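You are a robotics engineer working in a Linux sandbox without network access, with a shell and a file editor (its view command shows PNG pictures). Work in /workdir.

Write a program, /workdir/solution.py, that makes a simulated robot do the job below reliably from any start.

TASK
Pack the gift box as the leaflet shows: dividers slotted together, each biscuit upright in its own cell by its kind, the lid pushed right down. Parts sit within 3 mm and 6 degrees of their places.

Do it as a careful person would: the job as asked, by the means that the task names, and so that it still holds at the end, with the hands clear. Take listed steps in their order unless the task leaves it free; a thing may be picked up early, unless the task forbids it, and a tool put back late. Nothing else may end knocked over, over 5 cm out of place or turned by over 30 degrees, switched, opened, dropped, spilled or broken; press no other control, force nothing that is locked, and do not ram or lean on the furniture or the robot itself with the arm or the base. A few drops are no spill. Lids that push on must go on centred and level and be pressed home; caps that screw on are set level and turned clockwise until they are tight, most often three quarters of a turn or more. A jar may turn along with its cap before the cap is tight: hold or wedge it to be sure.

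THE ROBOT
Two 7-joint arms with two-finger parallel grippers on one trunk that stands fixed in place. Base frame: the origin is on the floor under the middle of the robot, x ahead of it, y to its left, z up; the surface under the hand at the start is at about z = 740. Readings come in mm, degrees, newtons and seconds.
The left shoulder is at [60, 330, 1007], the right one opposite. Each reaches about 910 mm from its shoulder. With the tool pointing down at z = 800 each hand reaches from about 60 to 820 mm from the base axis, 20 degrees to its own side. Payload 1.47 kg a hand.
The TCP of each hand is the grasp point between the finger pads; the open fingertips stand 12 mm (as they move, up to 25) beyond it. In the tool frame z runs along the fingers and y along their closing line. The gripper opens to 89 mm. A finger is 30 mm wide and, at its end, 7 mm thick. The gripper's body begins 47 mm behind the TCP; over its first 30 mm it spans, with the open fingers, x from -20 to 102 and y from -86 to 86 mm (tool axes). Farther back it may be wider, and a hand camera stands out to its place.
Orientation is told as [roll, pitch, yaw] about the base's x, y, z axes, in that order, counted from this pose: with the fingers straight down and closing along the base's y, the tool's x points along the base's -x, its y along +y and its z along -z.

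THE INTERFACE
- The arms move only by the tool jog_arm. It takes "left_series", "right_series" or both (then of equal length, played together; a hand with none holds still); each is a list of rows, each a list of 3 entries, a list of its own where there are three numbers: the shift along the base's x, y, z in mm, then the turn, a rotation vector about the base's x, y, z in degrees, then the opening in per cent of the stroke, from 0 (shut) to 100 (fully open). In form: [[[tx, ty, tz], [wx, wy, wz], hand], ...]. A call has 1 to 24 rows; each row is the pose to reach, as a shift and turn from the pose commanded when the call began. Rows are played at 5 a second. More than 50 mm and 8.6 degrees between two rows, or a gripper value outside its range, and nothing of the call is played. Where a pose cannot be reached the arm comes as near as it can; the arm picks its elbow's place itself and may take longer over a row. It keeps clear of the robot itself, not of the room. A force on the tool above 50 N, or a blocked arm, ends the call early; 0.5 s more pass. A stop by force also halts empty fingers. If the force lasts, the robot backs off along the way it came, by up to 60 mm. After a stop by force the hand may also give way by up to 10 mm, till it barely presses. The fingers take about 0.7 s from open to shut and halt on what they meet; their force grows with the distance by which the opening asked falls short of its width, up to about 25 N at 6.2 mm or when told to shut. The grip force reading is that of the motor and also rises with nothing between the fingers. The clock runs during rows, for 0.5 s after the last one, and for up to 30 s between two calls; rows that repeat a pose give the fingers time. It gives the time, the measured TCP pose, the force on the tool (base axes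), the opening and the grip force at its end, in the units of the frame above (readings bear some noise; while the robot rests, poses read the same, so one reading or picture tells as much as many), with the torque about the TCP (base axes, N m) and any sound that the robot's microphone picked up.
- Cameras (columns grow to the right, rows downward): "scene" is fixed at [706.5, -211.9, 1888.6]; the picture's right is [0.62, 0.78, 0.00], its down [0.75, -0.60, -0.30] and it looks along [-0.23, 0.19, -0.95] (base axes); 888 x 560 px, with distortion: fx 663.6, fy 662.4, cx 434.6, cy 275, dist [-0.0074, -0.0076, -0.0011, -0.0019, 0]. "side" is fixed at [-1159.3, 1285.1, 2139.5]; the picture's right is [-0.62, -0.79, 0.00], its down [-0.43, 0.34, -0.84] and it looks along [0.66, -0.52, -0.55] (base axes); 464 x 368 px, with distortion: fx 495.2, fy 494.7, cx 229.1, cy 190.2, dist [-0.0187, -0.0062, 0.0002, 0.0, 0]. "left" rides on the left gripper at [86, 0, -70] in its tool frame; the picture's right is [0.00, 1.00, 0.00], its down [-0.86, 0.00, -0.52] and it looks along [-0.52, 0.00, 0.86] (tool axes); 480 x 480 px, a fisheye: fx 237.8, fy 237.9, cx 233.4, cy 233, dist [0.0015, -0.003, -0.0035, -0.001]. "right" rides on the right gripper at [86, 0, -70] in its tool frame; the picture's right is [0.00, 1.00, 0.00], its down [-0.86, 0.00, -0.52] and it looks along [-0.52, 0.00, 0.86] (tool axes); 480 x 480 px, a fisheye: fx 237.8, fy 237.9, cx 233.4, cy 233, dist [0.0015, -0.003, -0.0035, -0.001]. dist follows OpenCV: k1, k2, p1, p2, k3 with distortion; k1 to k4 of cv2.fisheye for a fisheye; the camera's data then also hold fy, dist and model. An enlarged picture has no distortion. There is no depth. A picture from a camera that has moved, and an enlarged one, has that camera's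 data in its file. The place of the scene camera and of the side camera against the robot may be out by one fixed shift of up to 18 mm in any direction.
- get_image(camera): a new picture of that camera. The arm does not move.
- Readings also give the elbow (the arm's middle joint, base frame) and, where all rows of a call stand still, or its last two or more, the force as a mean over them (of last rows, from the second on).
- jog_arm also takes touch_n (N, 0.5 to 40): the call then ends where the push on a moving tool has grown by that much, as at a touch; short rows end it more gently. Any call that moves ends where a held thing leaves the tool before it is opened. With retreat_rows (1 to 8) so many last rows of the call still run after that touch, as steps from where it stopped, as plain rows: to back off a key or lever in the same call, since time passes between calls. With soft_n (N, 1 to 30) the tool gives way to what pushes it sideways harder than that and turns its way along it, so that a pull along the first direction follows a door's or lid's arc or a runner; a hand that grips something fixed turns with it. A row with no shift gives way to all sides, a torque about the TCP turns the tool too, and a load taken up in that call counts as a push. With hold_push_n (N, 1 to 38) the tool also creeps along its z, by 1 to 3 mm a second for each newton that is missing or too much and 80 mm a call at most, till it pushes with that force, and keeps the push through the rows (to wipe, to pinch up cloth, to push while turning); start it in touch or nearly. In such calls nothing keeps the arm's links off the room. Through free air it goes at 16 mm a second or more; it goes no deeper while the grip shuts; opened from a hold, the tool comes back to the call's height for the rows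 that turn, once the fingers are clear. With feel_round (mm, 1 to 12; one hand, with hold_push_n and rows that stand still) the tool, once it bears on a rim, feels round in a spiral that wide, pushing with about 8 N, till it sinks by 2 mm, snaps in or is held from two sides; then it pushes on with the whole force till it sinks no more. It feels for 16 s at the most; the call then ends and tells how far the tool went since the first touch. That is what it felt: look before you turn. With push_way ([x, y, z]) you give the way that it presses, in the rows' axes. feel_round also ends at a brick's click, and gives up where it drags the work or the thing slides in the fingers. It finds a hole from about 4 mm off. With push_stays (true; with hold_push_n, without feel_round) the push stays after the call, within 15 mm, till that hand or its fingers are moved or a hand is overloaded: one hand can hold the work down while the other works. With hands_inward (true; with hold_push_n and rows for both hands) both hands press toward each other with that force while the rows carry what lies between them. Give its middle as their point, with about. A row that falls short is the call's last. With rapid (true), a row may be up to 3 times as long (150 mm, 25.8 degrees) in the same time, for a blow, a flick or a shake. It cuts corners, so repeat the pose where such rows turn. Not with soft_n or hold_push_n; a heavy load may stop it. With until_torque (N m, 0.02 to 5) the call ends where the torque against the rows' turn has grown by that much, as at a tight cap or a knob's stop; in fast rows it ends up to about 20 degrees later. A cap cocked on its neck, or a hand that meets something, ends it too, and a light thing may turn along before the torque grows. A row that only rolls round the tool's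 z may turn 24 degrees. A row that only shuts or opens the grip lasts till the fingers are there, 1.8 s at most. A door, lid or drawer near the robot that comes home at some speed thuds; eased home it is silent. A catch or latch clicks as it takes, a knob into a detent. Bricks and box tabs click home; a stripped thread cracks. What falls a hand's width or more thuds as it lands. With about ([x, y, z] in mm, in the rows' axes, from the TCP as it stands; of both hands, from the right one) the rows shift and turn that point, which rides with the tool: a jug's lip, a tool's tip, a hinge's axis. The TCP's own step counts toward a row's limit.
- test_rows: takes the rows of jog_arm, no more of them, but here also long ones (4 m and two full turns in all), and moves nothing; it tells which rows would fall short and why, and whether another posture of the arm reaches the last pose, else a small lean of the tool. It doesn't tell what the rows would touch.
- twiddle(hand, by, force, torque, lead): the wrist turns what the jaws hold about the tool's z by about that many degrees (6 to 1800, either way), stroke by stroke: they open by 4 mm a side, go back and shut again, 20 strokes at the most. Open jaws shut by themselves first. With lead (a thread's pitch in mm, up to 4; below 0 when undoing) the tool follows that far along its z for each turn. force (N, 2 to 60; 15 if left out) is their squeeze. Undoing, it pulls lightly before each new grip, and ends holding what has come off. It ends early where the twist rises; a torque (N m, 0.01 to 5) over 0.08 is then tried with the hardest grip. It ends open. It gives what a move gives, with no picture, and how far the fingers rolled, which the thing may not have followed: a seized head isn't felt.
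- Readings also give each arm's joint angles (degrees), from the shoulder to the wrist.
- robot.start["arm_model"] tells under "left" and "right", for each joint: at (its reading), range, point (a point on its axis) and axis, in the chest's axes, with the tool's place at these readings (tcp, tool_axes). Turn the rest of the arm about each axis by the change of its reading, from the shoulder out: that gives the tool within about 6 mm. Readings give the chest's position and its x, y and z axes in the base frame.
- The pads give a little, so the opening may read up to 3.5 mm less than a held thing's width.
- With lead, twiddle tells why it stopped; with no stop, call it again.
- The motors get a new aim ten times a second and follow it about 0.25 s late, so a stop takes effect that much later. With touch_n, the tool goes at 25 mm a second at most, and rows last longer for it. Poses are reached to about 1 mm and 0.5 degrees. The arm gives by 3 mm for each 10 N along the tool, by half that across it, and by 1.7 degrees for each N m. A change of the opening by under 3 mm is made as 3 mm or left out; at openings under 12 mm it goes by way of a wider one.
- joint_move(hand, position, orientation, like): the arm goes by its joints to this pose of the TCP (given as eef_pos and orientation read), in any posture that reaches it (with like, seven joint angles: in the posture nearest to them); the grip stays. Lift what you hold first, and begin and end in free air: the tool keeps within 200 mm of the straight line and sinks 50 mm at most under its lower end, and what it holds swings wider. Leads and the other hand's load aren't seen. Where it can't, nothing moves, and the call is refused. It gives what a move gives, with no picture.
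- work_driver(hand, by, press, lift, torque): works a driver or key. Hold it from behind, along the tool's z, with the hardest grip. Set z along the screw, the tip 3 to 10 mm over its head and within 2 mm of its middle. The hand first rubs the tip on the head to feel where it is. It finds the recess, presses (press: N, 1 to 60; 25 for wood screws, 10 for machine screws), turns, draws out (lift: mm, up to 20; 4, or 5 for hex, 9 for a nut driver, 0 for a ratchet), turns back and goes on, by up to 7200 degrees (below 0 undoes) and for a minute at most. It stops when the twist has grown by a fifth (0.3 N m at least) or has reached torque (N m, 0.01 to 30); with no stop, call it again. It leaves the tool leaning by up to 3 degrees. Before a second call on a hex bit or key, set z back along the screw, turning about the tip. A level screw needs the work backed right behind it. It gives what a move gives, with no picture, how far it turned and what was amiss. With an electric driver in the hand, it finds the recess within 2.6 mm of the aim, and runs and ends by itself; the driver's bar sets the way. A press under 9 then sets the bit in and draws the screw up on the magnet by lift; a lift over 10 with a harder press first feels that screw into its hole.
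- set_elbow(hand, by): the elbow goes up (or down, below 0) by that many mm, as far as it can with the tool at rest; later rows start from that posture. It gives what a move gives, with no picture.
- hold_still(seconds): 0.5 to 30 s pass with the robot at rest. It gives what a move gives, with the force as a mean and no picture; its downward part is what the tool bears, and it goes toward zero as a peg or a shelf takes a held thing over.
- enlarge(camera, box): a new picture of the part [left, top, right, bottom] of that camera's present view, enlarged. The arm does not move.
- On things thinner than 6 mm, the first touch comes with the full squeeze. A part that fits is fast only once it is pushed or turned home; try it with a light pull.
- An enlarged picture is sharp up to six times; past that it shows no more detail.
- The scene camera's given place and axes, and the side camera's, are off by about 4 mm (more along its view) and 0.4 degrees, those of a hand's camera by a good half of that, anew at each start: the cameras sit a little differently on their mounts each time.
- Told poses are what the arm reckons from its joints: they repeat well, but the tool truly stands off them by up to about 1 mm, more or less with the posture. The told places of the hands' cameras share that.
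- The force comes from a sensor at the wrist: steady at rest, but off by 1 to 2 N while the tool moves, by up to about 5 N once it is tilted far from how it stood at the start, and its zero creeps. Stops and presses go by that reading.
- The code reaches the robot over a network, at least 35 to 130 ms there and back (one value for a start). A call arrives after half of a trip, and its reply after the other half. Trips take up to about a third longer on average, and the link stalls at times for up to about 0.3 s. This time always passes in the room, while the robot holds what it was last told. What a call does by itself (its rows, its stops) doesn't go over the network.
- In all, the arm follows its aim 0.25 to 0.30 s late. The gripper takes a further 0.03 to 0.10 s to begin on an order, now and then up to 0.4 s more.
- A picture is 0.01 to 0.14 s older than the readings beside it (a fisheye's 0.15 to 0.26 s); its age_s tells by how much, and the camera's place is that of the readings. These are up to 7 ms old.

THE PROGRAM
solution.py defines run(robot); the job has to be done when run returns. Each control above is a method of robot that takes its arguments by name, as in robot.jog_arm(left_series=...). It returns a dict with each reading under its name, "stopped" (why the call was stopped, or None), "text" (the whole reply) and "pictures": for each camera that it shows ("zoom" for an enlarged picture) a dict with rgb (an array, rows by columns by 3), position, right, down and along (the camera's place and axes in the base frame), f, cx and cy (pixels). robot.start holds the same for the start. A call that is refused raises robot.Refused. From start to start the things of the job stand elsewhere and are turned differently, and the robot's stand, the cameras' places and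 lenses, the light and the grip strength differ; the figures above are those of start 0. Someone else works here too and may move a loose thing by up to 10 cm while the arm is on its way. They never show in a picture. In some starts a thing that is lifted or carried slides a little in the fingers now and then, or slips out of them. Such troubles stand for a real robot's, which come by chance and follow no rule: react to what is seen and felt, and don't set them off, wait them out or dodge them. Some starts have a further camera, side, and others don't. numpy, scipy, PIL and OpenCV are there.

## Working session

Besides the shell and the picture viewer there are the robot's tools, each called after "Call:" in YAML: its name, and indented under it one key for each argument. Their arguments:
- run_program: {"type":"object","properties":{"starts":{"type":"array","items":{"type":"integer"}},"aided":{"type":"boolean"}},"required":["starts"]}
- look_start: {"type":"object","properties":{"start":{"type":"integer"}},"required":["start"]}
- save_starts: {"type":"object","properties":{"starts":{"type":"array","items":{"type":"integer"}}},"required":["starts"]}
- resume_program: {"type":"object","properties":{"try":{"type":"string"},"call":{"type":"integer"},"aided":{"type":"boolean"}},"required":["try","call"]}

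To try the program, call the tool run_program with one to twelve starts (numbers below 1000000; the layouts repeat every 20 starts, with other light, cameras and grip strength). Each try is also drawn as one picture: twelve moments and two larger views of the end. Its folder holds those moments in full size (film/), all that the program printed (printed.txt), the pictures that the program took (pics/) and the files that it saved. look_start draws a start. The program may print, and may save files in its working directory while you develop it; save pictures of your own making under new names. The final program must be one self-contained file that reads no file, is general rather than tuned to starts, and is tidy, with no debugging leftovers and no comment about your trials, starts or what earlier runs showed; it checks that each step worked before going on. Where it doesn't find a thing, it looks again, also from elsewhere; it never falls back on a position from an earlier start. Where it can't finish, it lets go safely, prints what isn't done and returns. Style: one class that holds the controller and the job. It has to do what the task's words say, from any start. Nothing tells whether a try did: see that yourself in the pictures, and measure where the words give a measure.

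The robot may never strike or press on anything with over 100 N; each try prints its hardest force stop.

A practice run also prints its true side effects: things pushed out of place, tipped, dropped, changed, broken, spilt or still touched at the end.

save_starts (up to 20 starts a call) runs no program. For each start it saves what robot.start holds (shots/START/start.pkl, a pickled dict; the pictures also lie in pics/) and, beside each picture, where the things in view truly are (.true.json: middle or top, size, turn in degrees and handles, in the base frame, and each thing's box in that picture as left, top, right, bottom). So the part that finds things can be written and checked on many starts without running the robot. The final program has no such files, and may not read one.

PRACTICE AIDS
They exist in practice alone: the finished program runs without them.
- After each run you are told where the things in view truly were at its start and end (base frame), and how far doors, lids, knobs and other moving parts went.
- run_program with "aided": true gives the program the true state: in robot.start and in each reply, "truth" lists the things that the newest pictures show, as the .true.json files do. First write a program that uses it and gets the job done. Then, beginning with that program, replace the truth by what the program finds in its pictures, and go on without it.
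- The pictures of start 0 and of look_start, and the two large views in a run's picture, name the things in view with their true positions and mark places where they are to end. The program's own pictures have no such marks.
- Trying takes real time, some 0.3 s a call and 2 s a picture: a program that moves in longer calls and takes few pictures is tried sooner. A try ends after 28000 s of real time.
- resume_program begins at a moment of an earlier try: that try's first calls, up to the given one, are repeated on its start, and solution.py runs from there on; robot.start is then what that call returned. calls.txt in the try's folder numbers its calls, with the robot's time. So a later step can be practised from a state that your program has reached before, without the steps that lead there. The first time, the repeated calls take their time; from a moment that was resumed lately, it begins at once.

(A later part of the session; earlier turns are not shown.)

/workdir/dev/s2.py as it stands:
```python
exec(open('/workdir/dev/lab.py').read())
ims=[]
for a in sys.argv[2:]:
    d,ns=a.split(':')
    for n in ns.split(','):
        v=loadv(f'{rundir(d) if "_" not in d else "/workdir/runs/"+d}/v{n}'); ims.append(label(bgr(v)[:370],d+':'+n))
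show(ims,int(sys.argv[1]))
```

Call:
run_program:
  starts: [100,101,102,103,104,105,106,107,108,109,110,111]
  aided: true

```text
start 100: the program ran to its end; ended at 317 s after 195 calls; force stops 0; side effects: none; picture: runs/023_start100/film.png
truly, at the start (base frame, mm): gift box middle [531.0, 58.0, 761.0], turned 41.0 degrees; long divider middle [297.0, -251.0, 762.0], turned -90.0 degrees; long divider middle [328.0, -252.0, 762.0], turned -90.0 degrees; short divider middle [359.0, -252.0, 762.0], turned -90.0 degrees; short divider middle [390.0, -252.0, 762.0], turned -90.0 degrees; short divider middle [421.0, -252.0, 762.0], turned -90.0 degrees; chocolate sandwich biscuit middle [336.0, 472.0, 766.0], turned -41.0 degrees; vanilla sandwich biscuit middle [351.0, 364.0, 766.0], turned 112.0 degrees; pistachio sandwich biscuit middle [349.0, 279.0, 766.0], turned 135.0 degrees; chocolate sandwich biscuit middle [429.0, 447.0, 766.0], turned 158.0 degrees; vanilla sandwich biscuit middle [427.0, 362.0, 766.0], turned -179.0 degrees; pistachio sandwich biscuit middle [424.0, 245.0, 766.0], turned 53.0 degrees; pistachio sandwich biscuit middle [515.0, 246.0, 766.0], turned 170.0 degrees; vanilla sandwich biscuit middle [503.0, 360.0, 766.0], turned -110.0 degrees; chocolate sandwich biscuit middle [505.0, 445.0, 766.0], turned -87.0 degrees; pistachio sandwich biscuit middle [593.0, 270.0, 766.0], turned -37.0 degrees
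truly, at the end (base frame, mm): gift box middle [531.0, 57.0, 761.0], turned 42.0 degrees; long divider middle [514.0, 77.0, 756.0], turned -138.0 degrees; long divider middle [549.0, 39.0, 756.0], turned -138.0 degrees; short divider middle [493.0, 23.0, 756.0], turned -48.0 degrees; short divider middle [570.0, 92.0, 756.0], turned -48.0 degrees; short divider middle [531.0, 58.0, 756.0], turned -48.0 degrees; chocolate sandwich biscuit middle [336.0, 472.0, 766.0], turned -41.0 degrees; vanilla sandwich biscuit middle [351.0, 364.0, 766.0], turned 112.0 degrees; pistachio sandwich biscuit middle [349.0, 279.0, 766.0], turned 135.0 degrees; chocolate sandwich biscuit middle [429.0, 447.0, 766.0], turned 158.0 degrees; vanilla sandwich biscuit middle [427.0, 362.0, 766.0], turned -179.0 degrees; pistachio sandwich biscuit middle [424.0, 245.0, 766.0], turned 53.0 degrees; pistachio sandwich biscuit middle [515.0, 246.0, 766.0], turned 170.0 degrees; vanilla sandwich biscuit middle [503.0, 360.0, 766.0], turned -110.0 degrees; chocolate sandwich biscuit middle [505.0, 445.0, 766.0], turned -87.0 degrees; pistachio sandwich biscuit middle [593.0, 270.0, 766.0], turned -37.0 degrees

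start 101: the program ran to its end; ended at 426 s after 240 calls; force stops 0; side effects: none; picture: runs/023_start101/film.png
truly, at the start (base frame, mm): gift box middle [475.0, 105.0, 761.0], turned -92.0 degrees; long divider middle [237.0, -217.0, 762.0], turned -88.0 degrees; long divider middle [268.0, -216.0, 762.0], turned -88.0 degrees; short divider middle [299.0, -215.0, 762.0], turned -88.0 degrees; short divider middle [330.0, -214.0, 762.0], turned -88.0 degrees; short divider middle [361.0, -213.0, 762.0], turned -88.0 degrees; chocolate sandwich biscuit middle [254.0, 506.0, 766.0], turned -38.0 degrees; vanilla sandwich biscuit middle [255.0, 404.0, 766.0], turned 59.0 degrees; pistachio sandwich biscuit middle [288.0, 300.0, 766.0], turned 138.0 degrees; chocolate sandwich biscuit middle [354.0, 508.0, 766.0], turned 61.0 degrees; vanilla sandwich biscuit middle [327.0, 377.0, 766.0], turned 125.0 degrees; pistachio sandwich biscuit middle [364.0, 302.0, 766.0], turned -153.0 degrees; pistachio sandwich biscuit middle [440.0, 305.0, 766.0], turned -130.0 degrees; vanilla sandwich biscuit middle [437.0, 390.0, 766.0], turned -107.0 degrees; chocolate sandwich biscuit middle [457.0, 496.0, 766.0], turned -67.0 degrees; pistachio sandwich biscuit middle [537.0, 283.0, 766.0], turned 117.0 degrees
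truly, at the end (base frame, mm): gift box middle [475.0, 104.0, 761.0], turned -92.0 degrees; long divider middle [501.0, 104.0, 756.0], turned -92.0 degrees; long divider middle [449.0, 106.0, 756.0], turned -92.0 degrees; short divider middle [472.0, 54.0, 756.0], turned -3.0 degrees; short divider middle [477.0, 157.0, 756.0], turned -2.0 degrees; short divider middle [476.0, 105.0, 756.0], turned -2.0 degrees; chocolate sandwich biscuit middle [254.0, 506.0, 766.0], turned -38.0 degrees; vanilla sandwich biscuit middle [255.0, 404.0, 766.0], turned 59.0 degrees; pistachio sandwich biscuit middle [288.0, 300.0, 766.0], turned 138.0 degrees; chocolate sandwich biscuit middle [354.0, 508.0, 766.0], turned 61.0 degrees; vanilla sandwich biscuit middle [327.0, 377.0, 766.0], turned 125.0 degrees; pistachio sandwich biscuit middle [364.0, 302.0, 766.0], turned -153.0 degrees; pistachio sandwich biscuit middle [440.0, 305.0, 766.0], turned -130.0 degrees; vanilla sandwich biscuit middle [437.0, 390.0, 766.0], turned -107.0 degrees; chocolate sandwich biscuit middle [457.0, 496.0, 766.0], turned -67.0 degrees; pistachio sandwich biscuit middle [537.0, 283.0, 766.0], turned 117.0 degrees

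start 102: the program ran to its end; ended at 649 s after 384 calls; force stops 0; side effects: none; picture: runs/023_start102/film.png
truly, at the start (base frame, mm): gift box middle [475.0, 91.0, 761.0], turned 177.0 degrees; long divider middle [299.0, -234.0, 762.0], turned -86.0 degrees; long divider middle [330.0, -232.0, 762.0], turned -86.0 degrees; short divider middle [361.0, -230.0, 762.0], turned -86.0 degrees; short divider middle [392.0, -228.0, 762.0], turned -86.0 degrees; short divider middle [423.0, -226.0, 762.0], turned -86.0 degrees; chocolate sandwich biscuit middle [285.0, 474.0, 762.0], turned -82.0 degrees; vanilla sandwich biscuit middle [350.0, 385.0, 766.0], turned 112.0 degrees; pistachio sandwich biscuit middle [323.0, 249.0, 766.0], turned -153.0 degrees; chocolate sandwich biscuit middle [408.0, 477.0, 766.0], turned -62.0 degrees; vanilla sandwich biscuit middle [426.0, 384.0, 766.0], turned -179.0 degrees; pistachio sandwich biscuit middle [427.0, 256.0, 766.0], turned 151.0 degrees; pistachio sandwich biscuit middle [501.0, 298.0, 766.0], turned -133.0 degrees; vanilla sandwich biscuit middle [502.0, 383.0, 766.0], turned -110.0 degrees; chocolate sandwich biscuit middle [503.0, 468.0, 766.0], turned -87.0 degrees; pistachio sandwich biscuit middle [609.0, 328.0, 766.0], turned -90.0 degrees
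truly, at the end (base frame, mm): gift box middle [476.0, 91.0, 761.0], turned 178.0 degrees; long divider middle [474.0, 65.0, 756.0], turned -2.0 degrees; long divider middle [370.0, -141.0, 758.0], turned -85.0 degrees; short divider middle [364.0, -230.0, 762.0], turned -86.0 degrees; short divider middle [395.0, -229.0, 762.0], turned -86.0 degrees; short divider middle [425.0, -226.0, 762.0], turned -86.0 degrees; chocolate sandwich biscuit middle [285.0, 474.0, 762.0], turned -82.0 degrees; vanilla sandwich biscuit middle [350.0, 385.0, 766.0], turned 112.0 degrees; pistachio sandwich biscuit middle [323.0, 249.0, 766.0], turned -153.0 degrees; chocolate sandwich biscuit middle [408.0, 477.0, 766.0], turned -62.0 degrees; vanilla sandwich biscuit middle [426.0, 384.0, 766.0], turned -179.0 degrees; pistachio sandwich biscuit middle [427.0, 256.0, 766.0], turned 151.0 degrees; pistachio sandwich biscuit middle [501.0, 298.0, 766.0], turned -133.0 degrees; vanilla sandwich biscuit middle [502.0, 383.0, 766.0], turned -110.0 degrees; chocolate sandwich biscuit middle [503.0, 468.0, 766.0], turned -87.0 degrees; pistachio sandwich biscuit middle [609.0, 328.0, 766.0], turned -90.0 degrees
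Not done: dividers, biscuits, lid (a divider does not go in).

start 103: the program ran to its end; ended at 480 s after 286 calls; force stops 0; side effects: none; picture: runs/023_start103/film.png
truly, at the start (base frame, mm): gift box middle [484.0, -52.0, 761.0], turned -3.0 degrees; long divider middle [252.0, -340.0, 762.0], turned -91.0 degrees; long divider middle [283.0, -341.0, 762.0], turned -91.0 degrees; short divider middle [314.0, -341.0, 762.0], turned -91.0 degrees; short divider middle [345.0, -342.0, 762.0], turned -91.0 degrees; short divider middle [376.0, -342.0, 762.0], turned -91.0 degrees; chocolate sandwich biscuit middle [286.0, 309.0, 766.0], turned 88.0 degrees; vanilla sandwich biscuit middle [261.0, 248.0, 766.0], turned -81.0 degrees; pistachio sandwich biscuit middle [256.0, 94.0, 766.0], turned -38.0 degrees; chocolate sandwich biscuit middle [381.0, 307.0, 766.0], turned 149.0 degrees; vanilla sandwich biscuit middle [361.0, 237.0, 766.0], turned 177.0 degrees; pistachio sandwich biscuit middle [356.0, 136.0, 766.0], turned -157.0 degrees; pistachio sandwich biscuit middle [432.0, 133.0, 766.0], turned -134.0 degrees; vanilla sandwich biscuit middle [435.0, 218.0, 766.0], turned -111.0 degrees; chocolate sandwich biscuit middle [486.0, 350.0, 766.0], turned 73.0 degrees; pistachio sandwich biscuit middle [525.0, 121.0, 766.0], turned -132.0 degrees
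truly, at the end (base frame, mm): gift box middle [472.0, -40.0, 761.0], turned -12.0 degrees; long divider middle [477.0, -15.0, 756.0], turned -12.0 degrees; long divider middle [466.0, -66.0, 756.0], turned -12.0 degrees; short divider middle [522.0, -51.0, 756.0], turned -102.0 degrees; short divider middle [472.0, -40.0, 756.0], turned -102.0 degrees; short divider middle [421.0, -30.0, 756.0], turned -102.0 degrees; chocolate sandwich biscuit middle [286.0, 309.0, 766.0], turned 88.0 degrees; vanilla sandwich biscuit middle [261.0, 248.0, 766.0], turned -81.0 degrees; pistachio sandwich biscuit middle [256.0, 94.0, 766.0], turned -38.0 degrees; chocolate sandwich biscuit middle [381.0, 307.0, 766.0], turned 149.0 degrees; vanilla sandwich biscuit middle [361.0, 237.0, 766.0], turned 177.0 degrees; pistachio sandwich biscuit middle [356.0, 136.0, 766.0], turned -157.0 degrees; pistachio sandwich biscuit middle [432.0, 133.0, 766.0], turned -134.0 degrees; vanilla sandwich biscuit middle [435.0, 218.0, 766.0], turned -111.0 degrees; chocolate sandwich biscuit middle [486.0, 350.0, 766.0], turned 73.0 degrees; pistachio sandwich biscuit middle [525.0, 121.0, 766.0], turned -132.0 degrees

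start 104: the program ran to its end; ended at 260 s after 154 calls; force stops 0; side effects: none; picture: runs/023_start104/film.png
truly, at the start (base frame, mm): gift box middle [452.0, 55.0, 761.0], turned -101.0 degrees; long divider middle [305.0, -240.0, 762.0], turned -90.0 degrees; long divider middle [336.0, -240.0, 762.0], turned -90.0 degrees; short divider middle [367.0, -240.0, 762.0], turned -90.0 degrees; short divider middle [398.0, -240.0, 762.0], turned -90.0 degrees; short divider middle [429.0, -240.0, 762.0], turned -90.0 degrees; chocolate sandwich biscuit middle [296.0, 421.0, 766.0], turned 87.0 degrees; vanilla sandwich biscuit middle [346.0, 333.0, 766.0], turned 74.0 degrees; pistachio sandwich biscuit middle [304.0, 207.0, 766.0], turned 28.0 degrees; chocolate sandwich biscuit middle [406.0, 443.0, 766.0], turned -36.0 degrees; vanilla sandwich biscuit middle [413.0, 340.0, 766.0], turned -179.0 degrees; pistachio sandwich biscuit middle [421.0, 274.0, 766.0], turned -12.0 degrees; pistachio sandwich biscuit middle [487.0, 253.0, 766.0], turned -133.0 degrees; vanilla sandwich biscuit middle [489.0, 338.0, 766.0], turned -110.0 degrees; chocolate sandwich biscuit middle [488.0, 466.0, 766.0], turned 34.0 degrees; pistachio sandwich biscuit middle [589.0, 264.0, 766.0], turned 101.0 degrees
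truly, at the end (base frame, mm): gift box middle [454.0, 55.0, 761.0], turned -101.0 degrees; long divider middle [479.0, 50.0, 756.0], turned -101.0 degrees; long divider middle [428.0, 60.0, 756.0], turned -101.0 degrees; short divider middle [444.0, 5.0, 756.0], turned -11.0 degrees; short divider middle [454.0, 55.0, 756.0], turned -11.0 degrees; short divider middle [464.0, 106.0, 756.0], turned -11.0 degrees; chocolate sandwich biscuit middle [296.0, 421.0, 766.0], turned 87.0 degrees; vanilla sandwich biscuit middle [346.0, 333.0, 766.0], turned 74.0 degrees; pistachio sandwich biscuit middle [304.0, 207.0, 766.0], turned 28.0 degrees; chocolate sandwich biscuit middle [406.0, 443.0, 766.0], turned -36.0 degrees; vanilla sandwich biscuit middle [413.0, 340.0, 766.0], turned -179.0 degrees; pistachio sandwich biscuit middle [421.0, 274.0, 766.0], turned -12.0 degrees; pistachio sandwich biscuit middle [487.0, 253.0, 766.0], turned -133.0 degrees; vanilla sandwich biscuit middle [489.0, 338.0, 766.0], turned -110.0 degrees; chocolate sandwich biscuit middle [488.0, 466.0, 766.0], turned 34.0 degrees; pistachio sandwich biscuit middle [589.0, 264.0, 766.0], turned 101.0 degrees

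start 105: the program ran to its end; ended at 321 s after 190 calls; force stops 0; side effects: none; picture: runs/023_start105/film.png
truly, at the start (base frame, mm): gift box middle [512.0, 45.0, 761.0], turned -81.0 degrees; long divider middle [290.0, -265.0, 762.0], turned -86.0 degrees; long divider middle [320.0, -263.0, 762.0], turned -86.0 degrees; short divider middle [351.0, -261.0, 762.0], turned -86.0 degrees; short divider middle [382.0, -259.0, 762.0], turned -86.0 degrees; short divider middle [413.0, -257.0, 762.0], turned -86.0 degrees; chocolate sandwich biscuit middle [356.0, 442.0, 766.0], turned -129.0 degrees; vanilla sandwich biscuit middle [332.0, 372.0, 766.0], turned -113.0 degrees; pistachio sandwich biscuit middle [338.0, 254.0, 766.0], turned -15.0 degrees; chocolate sandwich biscuit middle [427.0, 425.0, 766.0], turned 159.0 degrees; vanilla sandwich biscuit middle [427.0, 340.0, 766.0], turned -178.0 degrees; pistachio sandwich biscuit middle [427.0, 255.0, 766.0], turned -155.0 degrees; pistachio sandwich biscuit middle [503.0, 255.0, 766.0], turned -132.0 degrees; vanilla sandwich biscuit middle [503.0, 340.0, 766.0], turned -109.0 degrees; chocolate sandwich biscuit middle [535.0, 455.0, 766.0], turned 13.0 degrees; pistachio sandwich biscuit middle [570.0, 204.0, 766.0], turned 1.0 degrees
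truly, at the end (base frame, mm): gift box middle [511.0, 46.0, 761.0], turned -80.0 degrees; long divider middle [536.0, 51.0, 756.0], turned -80.0 degrees; long divider middle [485.0, 42.0, 756.0], turned -80.0 degrees; short divider middle [520.0, -4.0, 756.0], turned 10.0 degrees; short divider middle [502.0, 97.0, 756.0], turned 10.0 degrees; short divider middle [511.0, 46.0, 756.0], turned 11.0 degrees; chocolate sandwich biscuit middle [356.0, 442.0, 766.0], turned -129.0 degrees; vanilla sandwich biscuit middle [332.0, 372.0, 766.0], turned -113.0 degrees; pistachio sandwich biscuit middle [338.0, 254.0, 766.0], turned -15.0 degrees; chocolate sandwich biscuit middle [427.0, 425.0, 766.0], turned 159.0 degrees; vanilla sandwich biscuit middle [427.0, 340.0, 766.0], turned -178.0 degrees; pistachio sandwich biscuit middle [427.0, 255.0, 766.0], turned -155.0 degrees; pistachio sandwich biscuit middle [503.0, 255.0, 766.0], turned -132.0 degrees; vanilla sandwich biscuit middle [503.0, 340.0, 766.0], turned -109.0 degrees; chocolate sandwich biscuit middle [535.0, 455.0, 766.0], turned 13.0 degrees; pistachio sandwich biscuit middle [570.0, 204.0, 766.0], turned 1.0 degrees

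start 106: the program ran to its end; ended at 312 s after 181 calls; force stops 0; side effects: none; picture: runs/023_start106/film.png
truly, at the start (base frame, mm): gift box middle [503.0, 29.0, 761.0], turned -178.0 degrees; long divider middle [353.0, -212.0, 762.0], turned -92.0 degrees; long divider middle [384.0, -213.0, 762.0], turned -92.0 degrees; short divider middle [415.0, -214.0, 762.0], turned -92.0 degrees; short divider middle [446.0, -215.0, 762.0], turned -92.0 degrees; short divider middle [477.0, -216.0, 762.0], turned -92.0 degrees; chocolate sandwich biscuit middle [349.0, 418.0, 766.0], turned -82.0 degrees; vanilla sandwich biscuit middle [417.0, 322.0, 766.0], turned 85.0 degrees; pistachio sandwich biscuit middle [392.0, 140.0, 756.0], turned -139.0 degrees; chocolate sandwich biscuit middle [474.0, 406.0, 766.0], turned -76.0 degrees; vanilla sandwich biscuit middle [477.0, 340.0, 766.0], turned -178.0 degrees; pistachio sandwich biscuit middle [476.0, 239.0, 766.0], turned -117.0 degrees; pistachio sandwich biscuit middle [543.0, 232.0, 766.0], turned -99.0 degrees; vanilla sandwich biscuit middle [556.0, 314.0, 766.0], turned 48.0 degrees; chocolate sandwich biscuit middle [547.0, 451.0, 766.0], turned -173.0 degrees; pistachio sandwich biscuit middle [647.0, 138.0, 756.0], turned 68.0 degrees
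truly, at the end (base frame, mm): gift box middle [468.0, 33.0, 761.0], turned -178.0 degrees; long divider middle [467.0, 59.0, 756.0], turned 2.0 degrees; long divider middle [469.0, 7.0, 756.0], turned 2.0 degrees; short divider middle [468.0, 33.0, 756.0], turned -88.0 degrees; short divider middle [519.0, 35.0, 756.0], turned -88.0 degrees; short divider middle [416.0, 31.0, 756.0], turned -88.0 degrees; chocolate sandwich biscuit middle [349.0, 418.0, 766.0], turned -82.0 degrees; vanilla sandwich biscuit middle [417.0, 322.0, 766.0], turned 85.0 degrees; pistachio sandwich biscuit middle [392.0, 140.0, 756.0], turned -139.0 degrees; chocolate sandwich biscuit middle [474.0, 406.0, 766.0], turned -76.0 degrees; vanilla sandwich biscuit middle [477.0, 340.0, 766.0], turned -178.0 degrees; pistachio sandwich biscuit middle [476.0, 239.0, 766.0], turned -117.0 degrees; pistachio sandwich biscuit middle [543.0, 232.0, 766.0], turned -99.0 degrees; vanilla sandwich biscuit middle [556.0, 314.0, 766.0], turned 48.0 degrees; chocolate sandwich biscuit middle [547.0, 451.0, 766.0], turned -173.0 degrees; pistachio sandwich biscuit middle [647.0, 138.0, 756.0], turned 68.0 degrees

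start 107: the program ran to its end; ended at 298 s after 176 calls; force stops 0; side effects: none; picture: runs/023_start107/film.png
truly, at the start (base frame, mm): gift box middle [506.0, 16.0, 761.0], turned -157.0 degrees; long divider middle [307.0, -261.0, 762.0], turned -91.0 degrees; long divider middle [338.0, -261.0, 762.0], turned -91.0 degrees; short divider middle [369.0, -261.0, 762.0], turned -91.0 degrees; short divider middle [400.0, -262.0, 762.0], turned -91.0 degrees; short divider middle [431.0, -262.0, 762.0], turned -91.0 degrees; chocolate sandwich biscuit middle [303.0, 386.0, 766.0], turned -114.0 degrees; vanilla sandwich biscuit middle [347.0, 301.0, 766.0], turned 32.0 degrees; pistachio sandwich biscuit middle [351.0, 205.0, 766.0], turned 136.0 degrees; chocolate sandwich biscuit middle [437.0, 406.0, 766.0], turned -126.0 degrees; vanilla sandwich biscuit middle [427.0, 290.0, 766.0], turned -178.0 degrees; pistachio sandwich biscuit middle [427.0, 205.0, 766.0], turned -155.0 degrees; pistachio sandwich biscuit middle [503.0, 205.0, 766.0], turned -132.0 degrees; vanilla sandwich biscuit middle [503.0, 290.0, 766.0], turned -109.0 degrees; chocolate sandwich biscuit middle [503.0, 375.0, 766.0], turned -86.0 degrees; pistachio sandwich biscuit middle [609.0, 191.0, 766.0], turned -56.0 degrees
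truly, at the end (base frame, mm): gift box middle [506.0, 15.0, 761.0], turned -157.0 degrees; long divider middle [517.0, -8.0, 756.0], turned -157.0 degrees; long divider middle [497.0, 39.0, 756.0], turned -157.0 degrees; short divider middle [459.0, -4.0, 756.0], turned -67.0 degrees; short divider middle [554.0, 36.0, 756.0], turned -67.0 degrees; short divider middle [506.0, 16.0, 756.0], turned -67.0 degrees; chocolate sandwich biscuit middle [303.0, 386.0, 766.0], turned -114.0 degrees; vanilla sandwich biscuit middle [347.0, 301.0, 766.0], turned 32.0 degrees; pistachio sandwich biscuit middle [351.0, 205.0, 766.0], turned 136.0 degrees; chocolate sandwich biscuit middle [437.0, 406.0, 766.0], turned -126.0 degrees; vanilla sandwich biscuit middle [427.0, 290.0, 766.0], turned -178.0 degrees; pistachio sandwich biscuit middle [427.0, 205.0, 766.0], turned -155.0 degrees; pistachio sandwich biscuit middle [503.0, 205.0, 766.0], turned -132.0 degrees; vanilla sandwich biscuit middle [503.0, 290.0, 766.0], turned -109.0 degrees; chocolate sandwich biscuit middle [503.0, 375.0, 766.0], turned -86.0 degrees; pistachio sandwich biscuit middle [609.0, 191.0, 766.0], turned -56.0 degrees

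start 108: the program ran to its end; ended at 317 s after 183 calls; force stops 0; side effects: none; picture: runs/023_start108/film.png
truly, at the start (base frame, mm): gift box middle [430.0, 90.0, 761.0], turned -91.0 degrees; long divider middle [245.0, -223.0, 762.0], turned -92.0 degrees; long divider middle [276.0, -224.0, 762.0], turned -92.0 degrees; short divider middle [307.0, -225.0, 762.0], turned -92.0 degrees; short divider middle [338.0, -226.0, 762.0], turned -92.0 degrees; short divider middle [369.0, -228.0, 762.0], turned -92.0 degrees; chocolate sandwich biscuit middle [291.0, 512.0, 766.0], turned 67.0 degrees; vanilla sandwich biscuit middle [300.0, 404.0, 766.0], turned -25.0 degrees; pistachio sandwich biscuit middle [279.0, 272.0, 766.0], turned 162.0 degrees; chocolate sandwich biscuit middle [373.0, 507.0, 766.0], turned 82.0 degrees; vanilla sandwich biscuit middle [377.0, 390.0, 766.0], turned -178.0 degrees; pistachio sandwich biscuit middle [378.0, 254.0, 766.0], turned 64.0 degrees; pistachio sandwich biscuit middle [446.0, 289.0, 766.0], turned 1.0 degrees; vanilla sandwich biscuit middle [453.0, 390.0, 766.0], turned -109.0 degrees; chocolate sandwich biscuit middle [467.0, 508.0, 766.0], turned -149.0 degrees; pistachio sandwich biscuit middle [529.0, 305.0, 766.0], turned -63.0 degrees
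truly, at the end (base frame, mm): gift box middle [432.0, 90.0, 761.0], turned -91.0 degrees; long divider middle [458.0, 91.0, 756.0], turned -91.0 degrees; long divider middle [406.0, 92.0, 756.0], turned -91.0 degrees; short divider middle [431.0, 40.0, 756.0], turned -1.0 degrees; short divider middle [432.0, 143.0, 756.0], turned -1.0 degrees; short divider middle [431.0, 91.0, 756.0], turned -1.0 degrees; chocolate sandwich biscuit middle [291.0, 512.0, 766.0], turned 67.0 degrees; vanilla sandwich biscuit middle [300.0, 404.0, 766.0], turned -25.0 degrees; pistachio sandwich biscuit middle [279.0, 272.0, 766.0], turned 162.0 degrees; chocolate sandwich biscuit middle [373.0, 507.0, 766.0], turned 82.0 degrees; vanilla sandwich biscuit middle [377.0, 390.0, 766.0], turned -178.0 degrees; pistachio sandwich biscuit middle [378.0, 254.0, 766.0], turned 64.0 degrees; pistachio sandwich biscuit middle [446.0, 289.0, 766.0], turned 1.0 degrees; vanilla sandwich biscuit middle [453.0, 390.0, 766.0], turned -109.0 degrees; chocolate sandwich biscuit middle [467.0, 508.0, 766.0], turned -149.0 degrees; pistachio sandwich biscuit middle [529.0, 305.0, 766.0], turned -63.0 degrees

start 109: the program ran to its end; ended at 308 s after 187 calls; force stops 0; side effects: none; picture: runs/023_start109/film.png
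truly, at the start (base frame, mm): gift box middle [572.0, 84.0, 761.0], turned -92.0 degrees; long divider middle [405.0, -190.0, 762.0], turned -90.0 degrees; long divider middle [436.0, -190.0, 762.0], turned -90.0 degrees; short divider middle [467.0, -190.0, 762.0], turned -90.0 degrees; short divider middle [498.0, -190.0, 762.0], turned -90.0 degrees; short divider middle [529.0, -190.0, 762.0], turned -90.0 degrees; chocolate sandwich biscuit middle [431.0, 482.0, 766.0], turned 100.0 degrees; vanilla sandwich biscuit middle [444.0, 395.0, 766.0], turned 111.0 degrees; pistachio sandwich biscuit middle [442.0, 243.0, 762.0], turned 8.0 degrees; chocolate sandwich biscuit middle [524.0, 477.0, 766.0], turned 157.0 degrees; vanilla sandwich biscuit middle [520.0, 392.0, 766.0], turned 180.0 degrees; pistachio sandwich biscuit middle [517.0, 307.0, 766.0], turned -157.0 degrees; pistachio sandwich biscuit middle [592.0, 277.0, 766.0], turned -73.0 degrees; vanilla sandwich biscuit middle [596.0, 389.0, 766.0], turned -111.0 degrees; chocolate sandwich biscuit middle [594.0, 515.0, 766.0], turned 158.0 degrees; pistachio sandwich biscuit middle [671.0, 253.0, 766.0], turned 70.0 degrees
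truly, at the end (base frame, mm): gift box middle [572.0, 84.0, 761.0], turned -92.0 degrees; long divider middle [598.0, 83.0, 756.0], turned -92.0 degrees; long divider middle [546.0, 85.0, 756.0], turned -92.0 degrees; short divider middle [572.0, 85.0, 756.0], turned -2.0 degrees; short divider middle [574.0, 136.0, 756.0], turned -2.0 degrees; short divider middle [571.0, 33.0, 756.0], turned -2.0 degrees; chocolate sandwich biscuit middle [431.0, 482.0, 766.0], turned 100.0 degrees; vanilla sandwich biscuit middle [444.0, 395.0, 766.0], turned 111.0 degrees; pistachio sandwich biscuit middle [442.0, 243.0, 762.0], turned 8.0 degrees; chocolate sandwich biscuit middle [524.0, 477.0, 766.0], turned 157.0 degrees; vanilla sandwich biscuit middle [520.0, 392.0, 766.0], turned 180.0 degrees; pistachio sandwich biscuit middle [517.0, 307.0, 766.0], turned -157.0 degrees; pistachio sandwich biscuit middle [592.0, 277.0, 766.0], turned -73.0 degrees; vanilla sandwich biscuit middle [596.0, 389.0, 766.0], turned -111.0 degrees; chocolate sandwich biscuit middle [594.0, 515.0, 766.0], turned 158.0 degrees; pistachio sandwich biscuit middle [671.0, 253.0, 766.0], turned 70.0 degrees

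start 110: the program ran to its end; ended at 654 s after 349 calls; force stops 0; side effects: none; picture: runs/023_start110/film.png
truly, at the start (base frame, mm): gift box middle [581.0, -1.0, 761.0], turned -91.0 degrees; long divider middle [400.0, -296.0, 762.0], turned -90.0 degrees; long divider middle [431.0, -296.0, 762.0], turned -90.0 degrees; short divider middle [462.0, -296.0, 762.0], turned -90.0 degrees; short divider middle [493.0, -296.0, 762.0], turned -90.0 degrees; short divider middle [524.0, -297.0, 762.0], turned -90.0 degrees; chocolate sandwich biscuit middle [451.0, 375.0, 766.0], turned 90.0 degrees; vanilla sandwich biscuit middle [451.0, 290.0, 766.0], turned 113.0 degrees; pistachio sandwich biscuit middle [429.0, 169.0, 766.0], turned -143.0 degrees; chocolate sandwich biscuit middle [537.0, 365.0, 766.0], turned 177.0 degrees; vanilla sandwich biscuit middle [530.0, 270.0, 766.0], turned -110.0 degrees; pistachio sandwich biscuit middle [525.0, 160.0, 766.0], turned 137.0 degrees; pistachio sandwich biscuit middle [597.0, 159.0, 766.0], turned 8.0 degrees; vanilla sandwich biscuit middle [603.0, 290.0, 766.0], turned -109.0 degrees; chocolate sandwich biscuit middle [597.0, 422.0, 766.0], turned 2.0 degrees; pistachio sandwich biscuit middle [705.0, 136.0, 761.0], turned 101.0 degrees
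truly, at the end (base frame, mm): gift box middle [536.0, 192.0, 761.0], turned -92.0 degrees; long divider middle [510.0, 192.0, 756.0], turned -92.0 degrees; long divider middle [562.0, 191.0, 756.0], turned -92.0 degrees; short divider middle [486.0, -235.0, 760.0], turned -85.0 degrees; short divider middle [496.0, -306.0, 752.0], turned -86.0 degrees; short divider middle [536.0, 192.0, 756.0], turned -1.0 degrees; chocolate sandwich biscuit middle [437.0, 526.0, 766.0], turned 88.0 degrees; vanilla sandwich biscuit middle [434.0, 441.0, 766.0], turned 111.0 degrees; pistachio sandwich biscuit middle [408.0, 320.0, 766.0], turned -145.0 degrees; chocolate sandwich biscuit middle [522.0, 513.0, 766.0], turned 175.0 degrees; vanilla sandwich biscuit middle [512.0, 418.0, 766.0], turned -112.0 degrees; pistachio sandwich biscuit middle [504.0, 321.0, 766.0], turned 131.0 degrees; pistachio sandwich biscuit middle [574.0, 319.0, 766.0], turned 8.0 degrees; vanilla sandwich biscuit middle [586.0, 435.0, 766.0], turned -111.0 degrees; chocolate sandwich biscuit middle [584.0, 568.0, 766.0], turned 0.0 degrees; pistachio sandwich biscuit middle [706.0, 145.0, 756.0], turned 92.0 degrees
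Not done: dividers, biscuits, lid (a divider does not go in).

start 111: the program ran to its end; ended at 308 s after 186 calls; force stops 0; side effects: none; picture: runs/023_start111/film.png
truly, at the start (base frame, mm): gift box middle [535.0, 14.0, 761.0], turned -95.0 degrees; long divider middle [286.0, -272.0, 762.0], turned -93.0 degrees; long divider middle [317.0, -273.0, 762.0], turned -93.0 degrees; short divider middle [348.0, -275.0, 762.0], turned -93.0 degrees; short divider middle [379.0, -277.0, 762.0], turned -93.0 degrees; short divider middle [410.0, -278.0, 762.0], turned -93.0 degrees; chocolate sandwich biscuit middle [310.0, 393.0, 766.0], turned -76.0 degrees; vanilla sandwich biscuit middle [351.0, 290.0, 766.0], turned 113.0 degrees; pistachio sandwich biscuit middle [326.0, 192.0, 766.0], turned 134.0 degrees; chocolate sandwich biscuit middle [437.0, 369.0, 766.0], turned -83.0 degrees; vanilla sandwich biscuit middle [427.0, 290.0, 766.0], turned -178.0 degrees; pistachio sandwich biscuit middle [427.0, 205.0, 766.0], turned -155.0 degrees; pistachio sandwich biscuit middle [503.0, 205.0, 766.0], turned -132.0 degrees; vanilla sandwich biscuit middle [503.0, 290.0, 766.0], turned -109.0 degrees; chocolate sandwich biscuit middle [503.0, 375.0, 766.0], turned -86.0 degrees; pistachio sandwich biscuit middle [596.0, 169.0, 766.0], turned 3.0 degrees
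truly, at the end (base frame, mm): gift box middle [538.0, 13.0, 761.0], turned -95.0 degrees; long divider middle [564.0, 11.0, 756.0], turned -96.0 degrees; long divider middle [512.0, 16.0, 756.0], turned -96.0 degrees; short divider middle [543.0, 65.0, 756.0], turned -5.0 degrees; short divider middle [533.0, -38.0, 756.0], turned -6.0 degrees; short divider middle [538.0, 14.0, 756.0], turned -5.0 degrees; chocolate sandwich biscuit middle [310.0, 393.0, 766.0], turned -76.0 degrees; vanilla sandwich biscuit middle [351.0, 290.0, 766.0], turned 113.0 degrees; pistachio sandwich biscuit middle [326.0, 192.0, 766.0], turned 134.0 degrees; chocolate sandwich biscuit middle [437.0, 369.0, 766.0], turned -83.0 degrees; vanilla sandwich biscuit middle [427.0, 290.0, 766.0], turned -178.0 degrees; pistachio sandwich biscuit middle [427.0, 205.0, 766.0], turned -155.0 degrees; pistachio sandwich biscuit middle [503.0, 205.0, 766.0], turned -132.0 degrees; vanilla sandwich biscuit middle [503.0, 290.0, 766.0], turned -109.0 degrees; chocolate sandwich biscuit middle [503.0, 375.0, 766.0], turned -86.0 degrees; pistachio sandwich biscuit middle [596.0, 169.0, 766.0], turned 3.0 degrees
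```

```bash
cd /workdir; cat > dev/sum.sh <<'E'
#!/bin/bash
# sum.sh run from to : compact log
awk -v a=${2:-0} -v b=${3:-99999} '$1+0>=a && $1+0<=b' /workdir/runs/$1/log.txt | grep -v "${4:-look v\|fit_shape\|see_box\|seek_frame\|> lower_div\|> take_div\|> find_div}" | cut -c1-${W:-190}
E
chmod +x dev/sum.sh; for s in 100 101 102 103 104 105 106 107 108 109 110 111; do echo -n "$s: "; grep -h "DROP\|< scoop\|< turn_div\|< insert\|< stray\|size_up_div\|leaves\|< take_div" runs/023_start$s/log.txt | awk '{ if ($2=="DROP") printf "DROP%s@%d ", $4,$1; else if ($2=="<") printf "%s%s ", substr($3,1,2), ($5=="None"||$5=="False")?"-":"+"; else if ($2=="size_up_divider") {if ($NF=="None") printf "sz- "} else printf "SLIP@%d ",$1}'; echo; done
```

```text
100: DROP0.3@74 ta- st- ta+ in+ ta+ in+ ta+ in+ ta+ DROP0.5@208 in- st+ sc- st+ sz- st+ ta+ in+ ta+ in+ 
101: ta+ in+ DROP0.6@109 ta- st- sz- st- sc- st- sc- st- ta+ in+ ta+ in+ ta+ in+ DROP0.3@371 ta- st- ta+ in+ 
102: ta+ DROP0.3@75 in- st- ta+ in+ sc+ sz- tu- st- sz- st- sc- st- ta- st- ta- st- sc- st- sc- st- sc- st- sc- st- sz- 
103: ta+ in+ ta+ DROP0.6@106 in- st- sc- st- sz- st- sc+ sz- tu- st- sc+ tu+ in+ DROP0.01@377 ta- st- ta+ in+ ta+ in+ ta+ in+ 
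104: ta+ in+ ta+ in+ DROP0.5@145 ta- st- ta+ in+ ta+ in+ ta+ in+ 
105: ta+ in+ ta+ in+ ta+ DROP1.0@147 in- st+ sc- st+ sc+ tu+ in+ ta+ in+ ta+ in+ 
106: ta+ DROP1.0@73 in- st- ta+ in+ sz- st+ ta+ in+ ta+ in+ ta+ in+ ta+ in+ 
107: ta+ in+ ta+ in+ ta+ in+ ta+ DROP0.4@177 in- st+ sc+ tu+ in+ ta+ in+ 
108: ta+ in+ ta+ DROP0.85@112 in- st+ sz- st+ sc+ tu+ in+ ta+ in+ ta+ in+ ta+ in+ 
109: ta+ in+ ta+ in+ ta+ in+ ta+ in+ ta+ DROP0.9@235 in- st+ sc+ tu+ in+ 
110: DROP0.01@92 ta- st- ta+ in+ ta+ in+ ta+ DROP0.15@189 in- st- ta+ in+ sc+ sz- tu- st- ta- st- sz- st- ta- st- ta- st- sz- st- sz- st- sz- st- ta- st- ta- 
111: ta+ in+ ta+ in+ ta+ in+ DROP0.8@174 ta- st- ta+ in+ sc+ tu+ in+ 
```

```bash
cd /workdir && dev/sum.sh 023_start110 50 420 | head -120
```

```text
  53.2 > lift_elbow right T(479.3 -45.7 1059.9|-90.1 t0.1)
  54.7 < lift_elbow = True
  54.7 < find_box = None
  67.2   mount [ 3.5  -0.05  2.69] [-0.11 -0.23 -0.03] T(581.4 -0.9 740.0|88.8 t0.0) 0.99
  67.2 < calibrate = None
  67.2 < get_ready = None
  67.2 > pack_dividers
  73.8 > lift_elbow right T(419.8 -356.1 1060.2|-89.8 t0.3)
  75.8 < lift_elbow = True
  75.8   seek_dividers v16 204.00 = [D(T(399.4 -295.4 762.0|90.0 t0.0) s1.06 b0.32) D(T(431.4 -297.4 762.0|90.0 t0.0) s0.92 b0.26)]
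  75.8 < find_divider = [right D(T(431.4 -297.4 762.0|90.0 t0.0) s0.92 b0.26)]
  75.8 > fetch_divider right 204.00 D(T(431.4 -297.4 762.0|90.0 t0.0) s0.92 b0.26)
  86.2   size_up_divider [v17 v18 v19] 204.00 T(431.4 -297.4 762.0|-90.0 t0.0) = T(431.0 -296.2 760.3|-90.3 t0.5)
  89.7   call 52 right [430.5, -296.2, 777.6] [0.5, -0.3, -90.6] F [0.1, 0.4, 0.0] M [-0.05, 0.02, 0.01] w 19.5 
  92.8 DROP right 0.01 [429.8, -296.4, 820.6]
  94.6 < take_divider = None
  94.6 < fetch_divider = [right None]
  94.6 > stray_divider right 204.00
  98.6   seek_dividers v20 204.00 = []
  98.6 < stray_divider = None
 105.2   seek_dividers v21 204.00 = [D(T(397.8 -296.2 762.0|90.0 t0.0) s1.04 b0.32) D(T(429.8 -300.2 762.0|90.0 t0.0) s0.94 b0.27)]
 105.2 < find_divider = [right D(T(397.8 -296.2 762.0|90.0 t0.0) s1.04 b0.32)]
 105.2 > fetch_divider right 204.00 D(T(397.8 -296.2 762.0|90.0 t0.0) s1.04 b0.32)
 114.9   size_up_divider [v22 v23 v24] 204.00 T(397.8 -296.2 762.0|-90.0 t0.0) = T(399.9 -296.0 761.0|-90.3 t0.4)
 118.4   call 68 right [400.0, -295.7, 777.9] [0.4, -0.2, -90.3] F [0.1, 0.4, 0.3] M [-0.06, 0.02, 0.01] w 20.1 
 122.7 < take_divider = T(-0.3 0.0 16.9|0.0 t0.0)
 122.7 < fetch_divider = [right T(-0.3 0.0 16.9|0.0 t0.0)]
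 122.7 > insert_divider right 204.00 T(-0.3 0.0 16.9|0.0 t0.0) T(0.0 25.5 16.0|0.0 t0.0)
 125.2   call 73 right [556.8, -0.4, 771.7] [0.0, 0.1, -90.9] F [-0.2, 0.5, 0.9] M [-0.15, 0.0, -0.01] w 2.5 stopped in row 18 (right hand): the force on the tool changed by as much as was a
 130.1   call 74 right [556.9, -0.2, 771.7] [0.0, 0.1, -90.9] F [0.0, 0.6, 0.8] M [-0.14, 0.02, 0.01] w 2.5 stopped in row 2 (right hand): the force on the tool changed by as much as was ask
 131.1 < lower_divider = True
 132.1 > check_divider right 204.00 T(0.0 25.5 16.0|-180.0 t0.0)
 134.7 < check_divider = True
 134.7 < insert_divider = True
 138.7   seek_dividers v27 204.00 = [D(T(430.4 -297.4 762.0|90.0 t0.0) s0.91 b0.26)]
 138.7 < find_divider = [right D(T(430.4 -297.4 762.0|90.0 t0.0) s0.91 b0.26)]
 138.7 > fetch_divider right 204.00 D(T(430.4 -297.4 762.0|90.0 t0.0) s0.91 b0.26)
 147.9   size_up_divider [v28 v29 v30] 204.00 T(430.4 -297.4 762.0|-90.0 t0.0) = T(429.9 -297.8 758.5|-90.7 t0.6)
 152.0   call 90 right [430.2, -298.1, 775.7] [0.7, 0.2, -90.5] F [0.4, 0.6, 0.5] M [-0.08, 0.06, 0.01] w 20.1 
 156.7 < take_divider = T(0.3 0.0 17.2|0.0 t0.0)
 156.7 < fetch_divider = [right T(0.3 0.0 17.2|0.0 t0.0)]
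 156.7 > insert_divider right 204.00 T(0.3 0.0 17.2|0.0 t0.0) T(0.0 -25.5 16.0|0.0 t0.0)
 159.1   call 95 right [607.9, -1.8, 769.6] [-0.3, 0.0, -90.9] F [0.0, 0.5, 0.8] M [-0.03, 0.02, 0.02] w 2.5 
 163.4   call 96 right [608.3, -1.4, 769.6] [-0.4, 0.1, -90.9] F [0.0, 0.2, 1.1] M [-0.01, 0.06, 0.04] w 2.5 stopped in row 2 (right hand): the force on the tool changed by as much as was as
 164.5 < lower_divider = True
 165.5 > check_divider right 204.00 T(0.0 -25.5 16.0|-180.0 t0.0)
 168.2 < check_divider = True
 168.2 < insert_divider = True
 172.3   seek_dividers v33 153.00 = [D(T(523.5 -297.7 762.0|90.0 t0.0) s1.08 b0.41) D(T(491.5 -295.7 762.0|90.0 t0.0) s1.07 b0.37) D(T(461.5 -295.7 762.0|90.0 t0.0) s1.06 b0.32)]
 172.3 < find_divider = [right D(T(461.5 -295.7 762.0|90.0 t0.0) s1.06 b0.32)]
 172.3 > fetch_divider right 153.00 D(T(461.5 -295.7 762.0|90.0 t0.0) s1.06 b0.32)
 181.7   size_up_divider [v34 v35 v36] 153.00 T(461.5 -295.7 762.0|-90.0 t0.0) = T(461.7 -296.3 761.4|-90.3 t0.2)
 185.1   call 112 right [462.1, -296.0, 778.2] [0.2, -0.1, -90.6] F [-0.1, 0.5, 0.4] M [-0.07, -0.01, 0.01] w 20.1 
 189.6 < take_divider = T(-0.2 0.0 16.8|0.0 t0.0)
 189.6 < fetch_divider = [right T(-0.2 0.0 16.8|0.0 t0.0)]
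 189.6 > insert_divider right 153.00 T(-0.2 0.0 16.8|0.0 t0.0) T(0.0 0.0 16.0|90.0 t0.0)
 189.6 DROP right 0.15 [505.6, -187.9, 837.9]
 192.0 < insert_divider = False
 192.0 > stray_divider right 153.00
 194.7   seek_dividers v37 153.00 = [D(T(554.9 -32.0 762.0|90.0 t0.0) s0.75 b0.24) D(T(608.9 31.4 762.0|88.5 t0.0) s0.71 b0.20)]
 194.7 < stray_divider = None
 199.9   seek_dividers v38 153.00 = [D(T(479.2 -232.6 762.0|93.0 t0.0) s1.17 b0.87) D(T(523.1 -297.6 762.0|90.0 t0.0) s1.08 b0.39)]
 199.9 < find_divider = [right D(T(523.1 -297.6 762.0|90.0 t0.0) s1.08 b0.39)]
 199.9 > fetch_divider right 153.00 D(T(523.1 -297.6 762.0|90.0 t0.0) s1.08 b0.39)
 208.0   size_up_divider [v39 v40 v41] 153.00 T(523.1 -297.6 762.0|-90.0 t0.0) = T(524.1 -296.4 761.0|-90.4 t0.2)
 211.1   call 129 right [523.9, -296.1, 777.7] [0.3, -0.3, -90.3] F [0.0, 0.7, 0.3] M [-0.11, 0.0, 0.01] w 20.1 
 215.7 < take_divider = T(-0.2 0.0 16.8|0.0 t0.0)
 215.7 < fetch_divider = [right T(-0.2 0.0 16.8|0.0 t0.0)]
 215.7 > insert_divider right 153.00 T(-0.2 0.0 16.8|0.0 t0.0) T(0.0 0.0 16.0|90.0 t0.0)
 218.7   call 134 right [581.4, 0.7, 771.6] [-0.2, -0.2, -0.4] F [0.2, 1.0, 0.7] M [-0.13, -0.04, 0.02] w 2.5 stopped in row 18 (right hand): the force on the tool changed by as much as was 
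 223.4   call 135 right [581.5, 0.8, 771.6] [-0.2, -0.2, -0.4] F [0.2, 0.9, 0.5] M [-0.13, -0.01, 0.01] w 2.5 stopped in row 2 (right hand): the force on the tool changed by as much as was a
 224.5 < lower_divider = True
 225.5 > check_divider right 153.00 T(0.0 0.0 16.0|-90.0 t0.0)
 228.2 < check_divider = True
 228.2 < insert_divider = True
 232.4   seek_dividers v44 153.00 = [D(T(479.7 -229.2 762.0|94.5 t0.0) s1.18 b0.90)]
 237.5   seek_dividers v45 153.00 = [D(T(482.1 -232.2 762.0|91.5 t0.0) s1.16 b0.82) D(T(631.3 -295.3 762.0|6.0 t0.0) s1.05 b0.67)]
 237.5 < find_divider = [right D(T(482.1 -232.2 762.0|91.5 t0.0) s1.16 b0.82)]
 237.5 > fetch_divider right 153.00 D(T(482.1 -232.2 762.0|91.5 t0.0) s1.16 b0.82)
 245.5   size_up_divider [v46 v47 v48] 153.00 T(482.1 -232.2 762.0|-88.5 t0.0) = T(480.7 -230.6 764.3|-86.6 t51.3)
 245.5 > scoop_divider right 153.00 T(480.7 -230.6 764.3|-86.6 t51.3) 0
 248.5   call 153 right [486.1, -283.6, 782.1] [-0.2, -5.0, -84.5] F [0.0, 0.5, 0.1] M [-0.07, 0.0, 0.01] w 27.9 
 257.5 < scoop_divider = T(55.0 0.0 13.7|-0.5 t51.3)
 257.5 > turn_divider right 153.00 T(55.0 0.0 13.7|-0.5 t51.3)
 257.5 > meet right T(55.0 0.0 13.7|-0.5 t51.3) [T(0.0 0.0 17.0|0.0 t0.0) T(0.0 0.0 17.0|-180.0 t0.0) T(51.0 0.0 17.0|0.0 t0.0) T(51.0 0.0 17.0|-180.0 t0.0) T(-51.0 0.0 17.0|0.0 t0.0) T(-51.
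 270.3 < meet = T(0.0 0.0 17.0|-180.0 t0.0)
 274.2   size_up_divider [v49 v50 v51] 153.00 T(400.0 0.2 980.0|0.5 t25.6) = None
 274.2 > pass_over right T(400.0 0.2 980.0|0.5 t25.6) False
 283.8 < pass_over = None
 283.8 < turn_divider = None
 283.8 < fetch_divider = [left None]
 287.4   call 172 right [486.6, -284.1, 800.9] [0.3, -4.6, -85.0] F [-0.4, 0.5, 1.0] M [-0.04, 0.0, 0.02] w 4.7 stopped in row 10 (right hand): the force on the tool changed by as much as wa
 292.1 > stray_divider right 153.00
 294.1 > find_box right v52
 294.1 < find_box = None
 296.5   seek_dividers v53 153.00 = [D(T(533.3 193.2 762.0|0.0 t0.0) s1.06 b0.34) D(T(511.3 219.2 762.0|90.0 t0.0) s0.72 b0.31) D(T(560.2 180.7 762.0|88.5 t0.0) s0.65 b0.28) D(T(565.3 265.2 
 296.5 < stray_divider = None
 303.7   seek_dividers v54 153.00 = [D(T(674.3 -153.6 762.0|3.0 t0.0) s1.15 b0.77) D(T(487.1 -299.4 762.0|99.0 t0.0) s0.97 b0.44)]
 303.7 < find_divider = [right D(T(487.1 -299.4 762.0|99.0 t0.0) s0.97 b0.44)]
 303.7 > fetch_divider right 153.00 D(T(487.1 -299.4 762.0|99.0 t0.0) s0.97 b0.44)
 313.3   size_up_divider [v55 v56 v57] 153.00 T(487.1 -299.4 762.0|-81.0 t0.0) = T(491.0 -306.3 751.3|-84.8 t0.8)
 318.3   call 189 right [491.0, -306.0, 768.3] [0.3, -0.1, -85.3] F [-0.2, 0.6, 0.5] M [-0.1, -0.02, 0.02] w 20.1 
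 326.8 < take_divider = None
 326.8 < fetch_divider = [right None]
 326.8 > stray_divider right 153.00
 331.2   seek_dividers v58 153.00 = [D(T(536.3 192.3 762.0|0.0 t0.0) s1.07 b0.35) D(T(561.1 175.8 762.0|88.5 t0.0) s0.69 b0.29) D(T(512.3 218.3 762.0|90.0 t0.0) s0.69 b0.31) D(T(566.3 266.3 
 331.2 < stray_divider = None
 337.6   seek_dividers v59 153.00 = [D(T(676.4 -154.7 762.0|3.0 t0.0) s1.15 b0.77) D(T(488.4 -299.8 762.0|97.5 t0.0) s0.93 b0.43)]
 343.5   seek_dividers v60 153.00 = [D(T(494.6 -307.2 762.0|93.0 t0.0) s1.08 b0.49) D(T(663.9 -158.7 762.0|0.0 t0.0) s1.08 b0.50)]
 343.5 < find_divider = [right D(T(663.9 -158.7 762.0|0.0 t0.0) s1.08 b0.50)]
 343.5 > fetch_divider right 153.00 D(T(663.9 -158.7 762.0|0.0 t0.0) s1.08 b0.50)
 355.0   size_up_divider [v61 v62 v63] 153.00 T(663.9 -158.7 762.0|-180.0 t0.0) = None
 355.0 < fetch_divider = [right None]
 355.0 > stray_divider right 153.00
 359.7   seek_dividers v64 153.00 = [D(T(531.6 193.3 762.0|178.5 t0.0) s0.99 b0.29) D(T(511.5 210.5 762.0|90.0 t0.0) s0.76 b0.39) D(T(561.2 220.7 762.0|87.0 t0.0) s0.73 b0.27)]
 359.7 < stray_divider = None
 365.7 > lift_elbow right T(420.5 -356.5 1060.4|-90.0 t0.2)
 367.0 < lift_elbow = True
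 367.0   seek_dividers v65 153.00 = [D(T(676.2 -154.8 762.0|3.0 t0.0) s1.15 b0.77) D(T(483.0 -232.6 762.0|91.5 t0.0) s0.96 b0.39)]
 371.1   seek_dividers v66 153.00 = [D(T(668.1 -157.2 762.0|0.0 t0.0) s1.10 b0.52) D(T(494.6 -303.7 762.0|93.0 t0.0) s1.08 b0.50)]
```

```bash
cd /workdir && sed -n 150,175p runs/023_start110/calls.txt | cut -c1-200; python3 dev/s2.py 4 023_start110:44,46,47,48,49,50,51,52,54,55,56,57; grep "look v4[89]\|look v5[01]" runs/023_start110/log.txt
```

```text
150 245.5 s get_image
151 247.6 s jog_arm
152 248.5 s jog_arm
153 250.5 s jog_arm
154 256.1 s jog_arm
155 257.5 s jog_arm
156 258.5 s jog_arm
157 260.9 s jog_arm
158 264.0 s jog_arm
159 265.6 s jog_arm
160 269.2 s jog_arm
161 270.3 s jog_arm
162 271.5 s jog_arm
163 271.5 s get_image
164 272.9 s jog_arm
165 273.0 s get_image
166 274.2 s jog_arm
167 274.2 s get_image
168 278.3 s jog_arm
169 280.0 s jog_arm
170 283.8 s jog_arm
171 287.4 s jog_arm
172 290.0 s jog_arm
173 290.9 s jog_arm
174 292.1 s jog_arm
175 294.1 s jog_arm
 245.5   look v48 call 150 right T(484.2 -291.8 864.0|-88.8 t0.1) w 20.1 J3 2
 271.5   look v49 call 163 left T(359.2 -6.4 1096.0|-179.7 t25.6) w 19.5 J3 -9
 272.9   look v50 call 165 left T(358.5 94.0 1047.3|-179.5 t25.5) w 19.5 J3 -17
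 274.2   look v51 call 167 left T(359.5 43.5 1071.7|-179.2 t25.9) w 19.5 J3 -13
```

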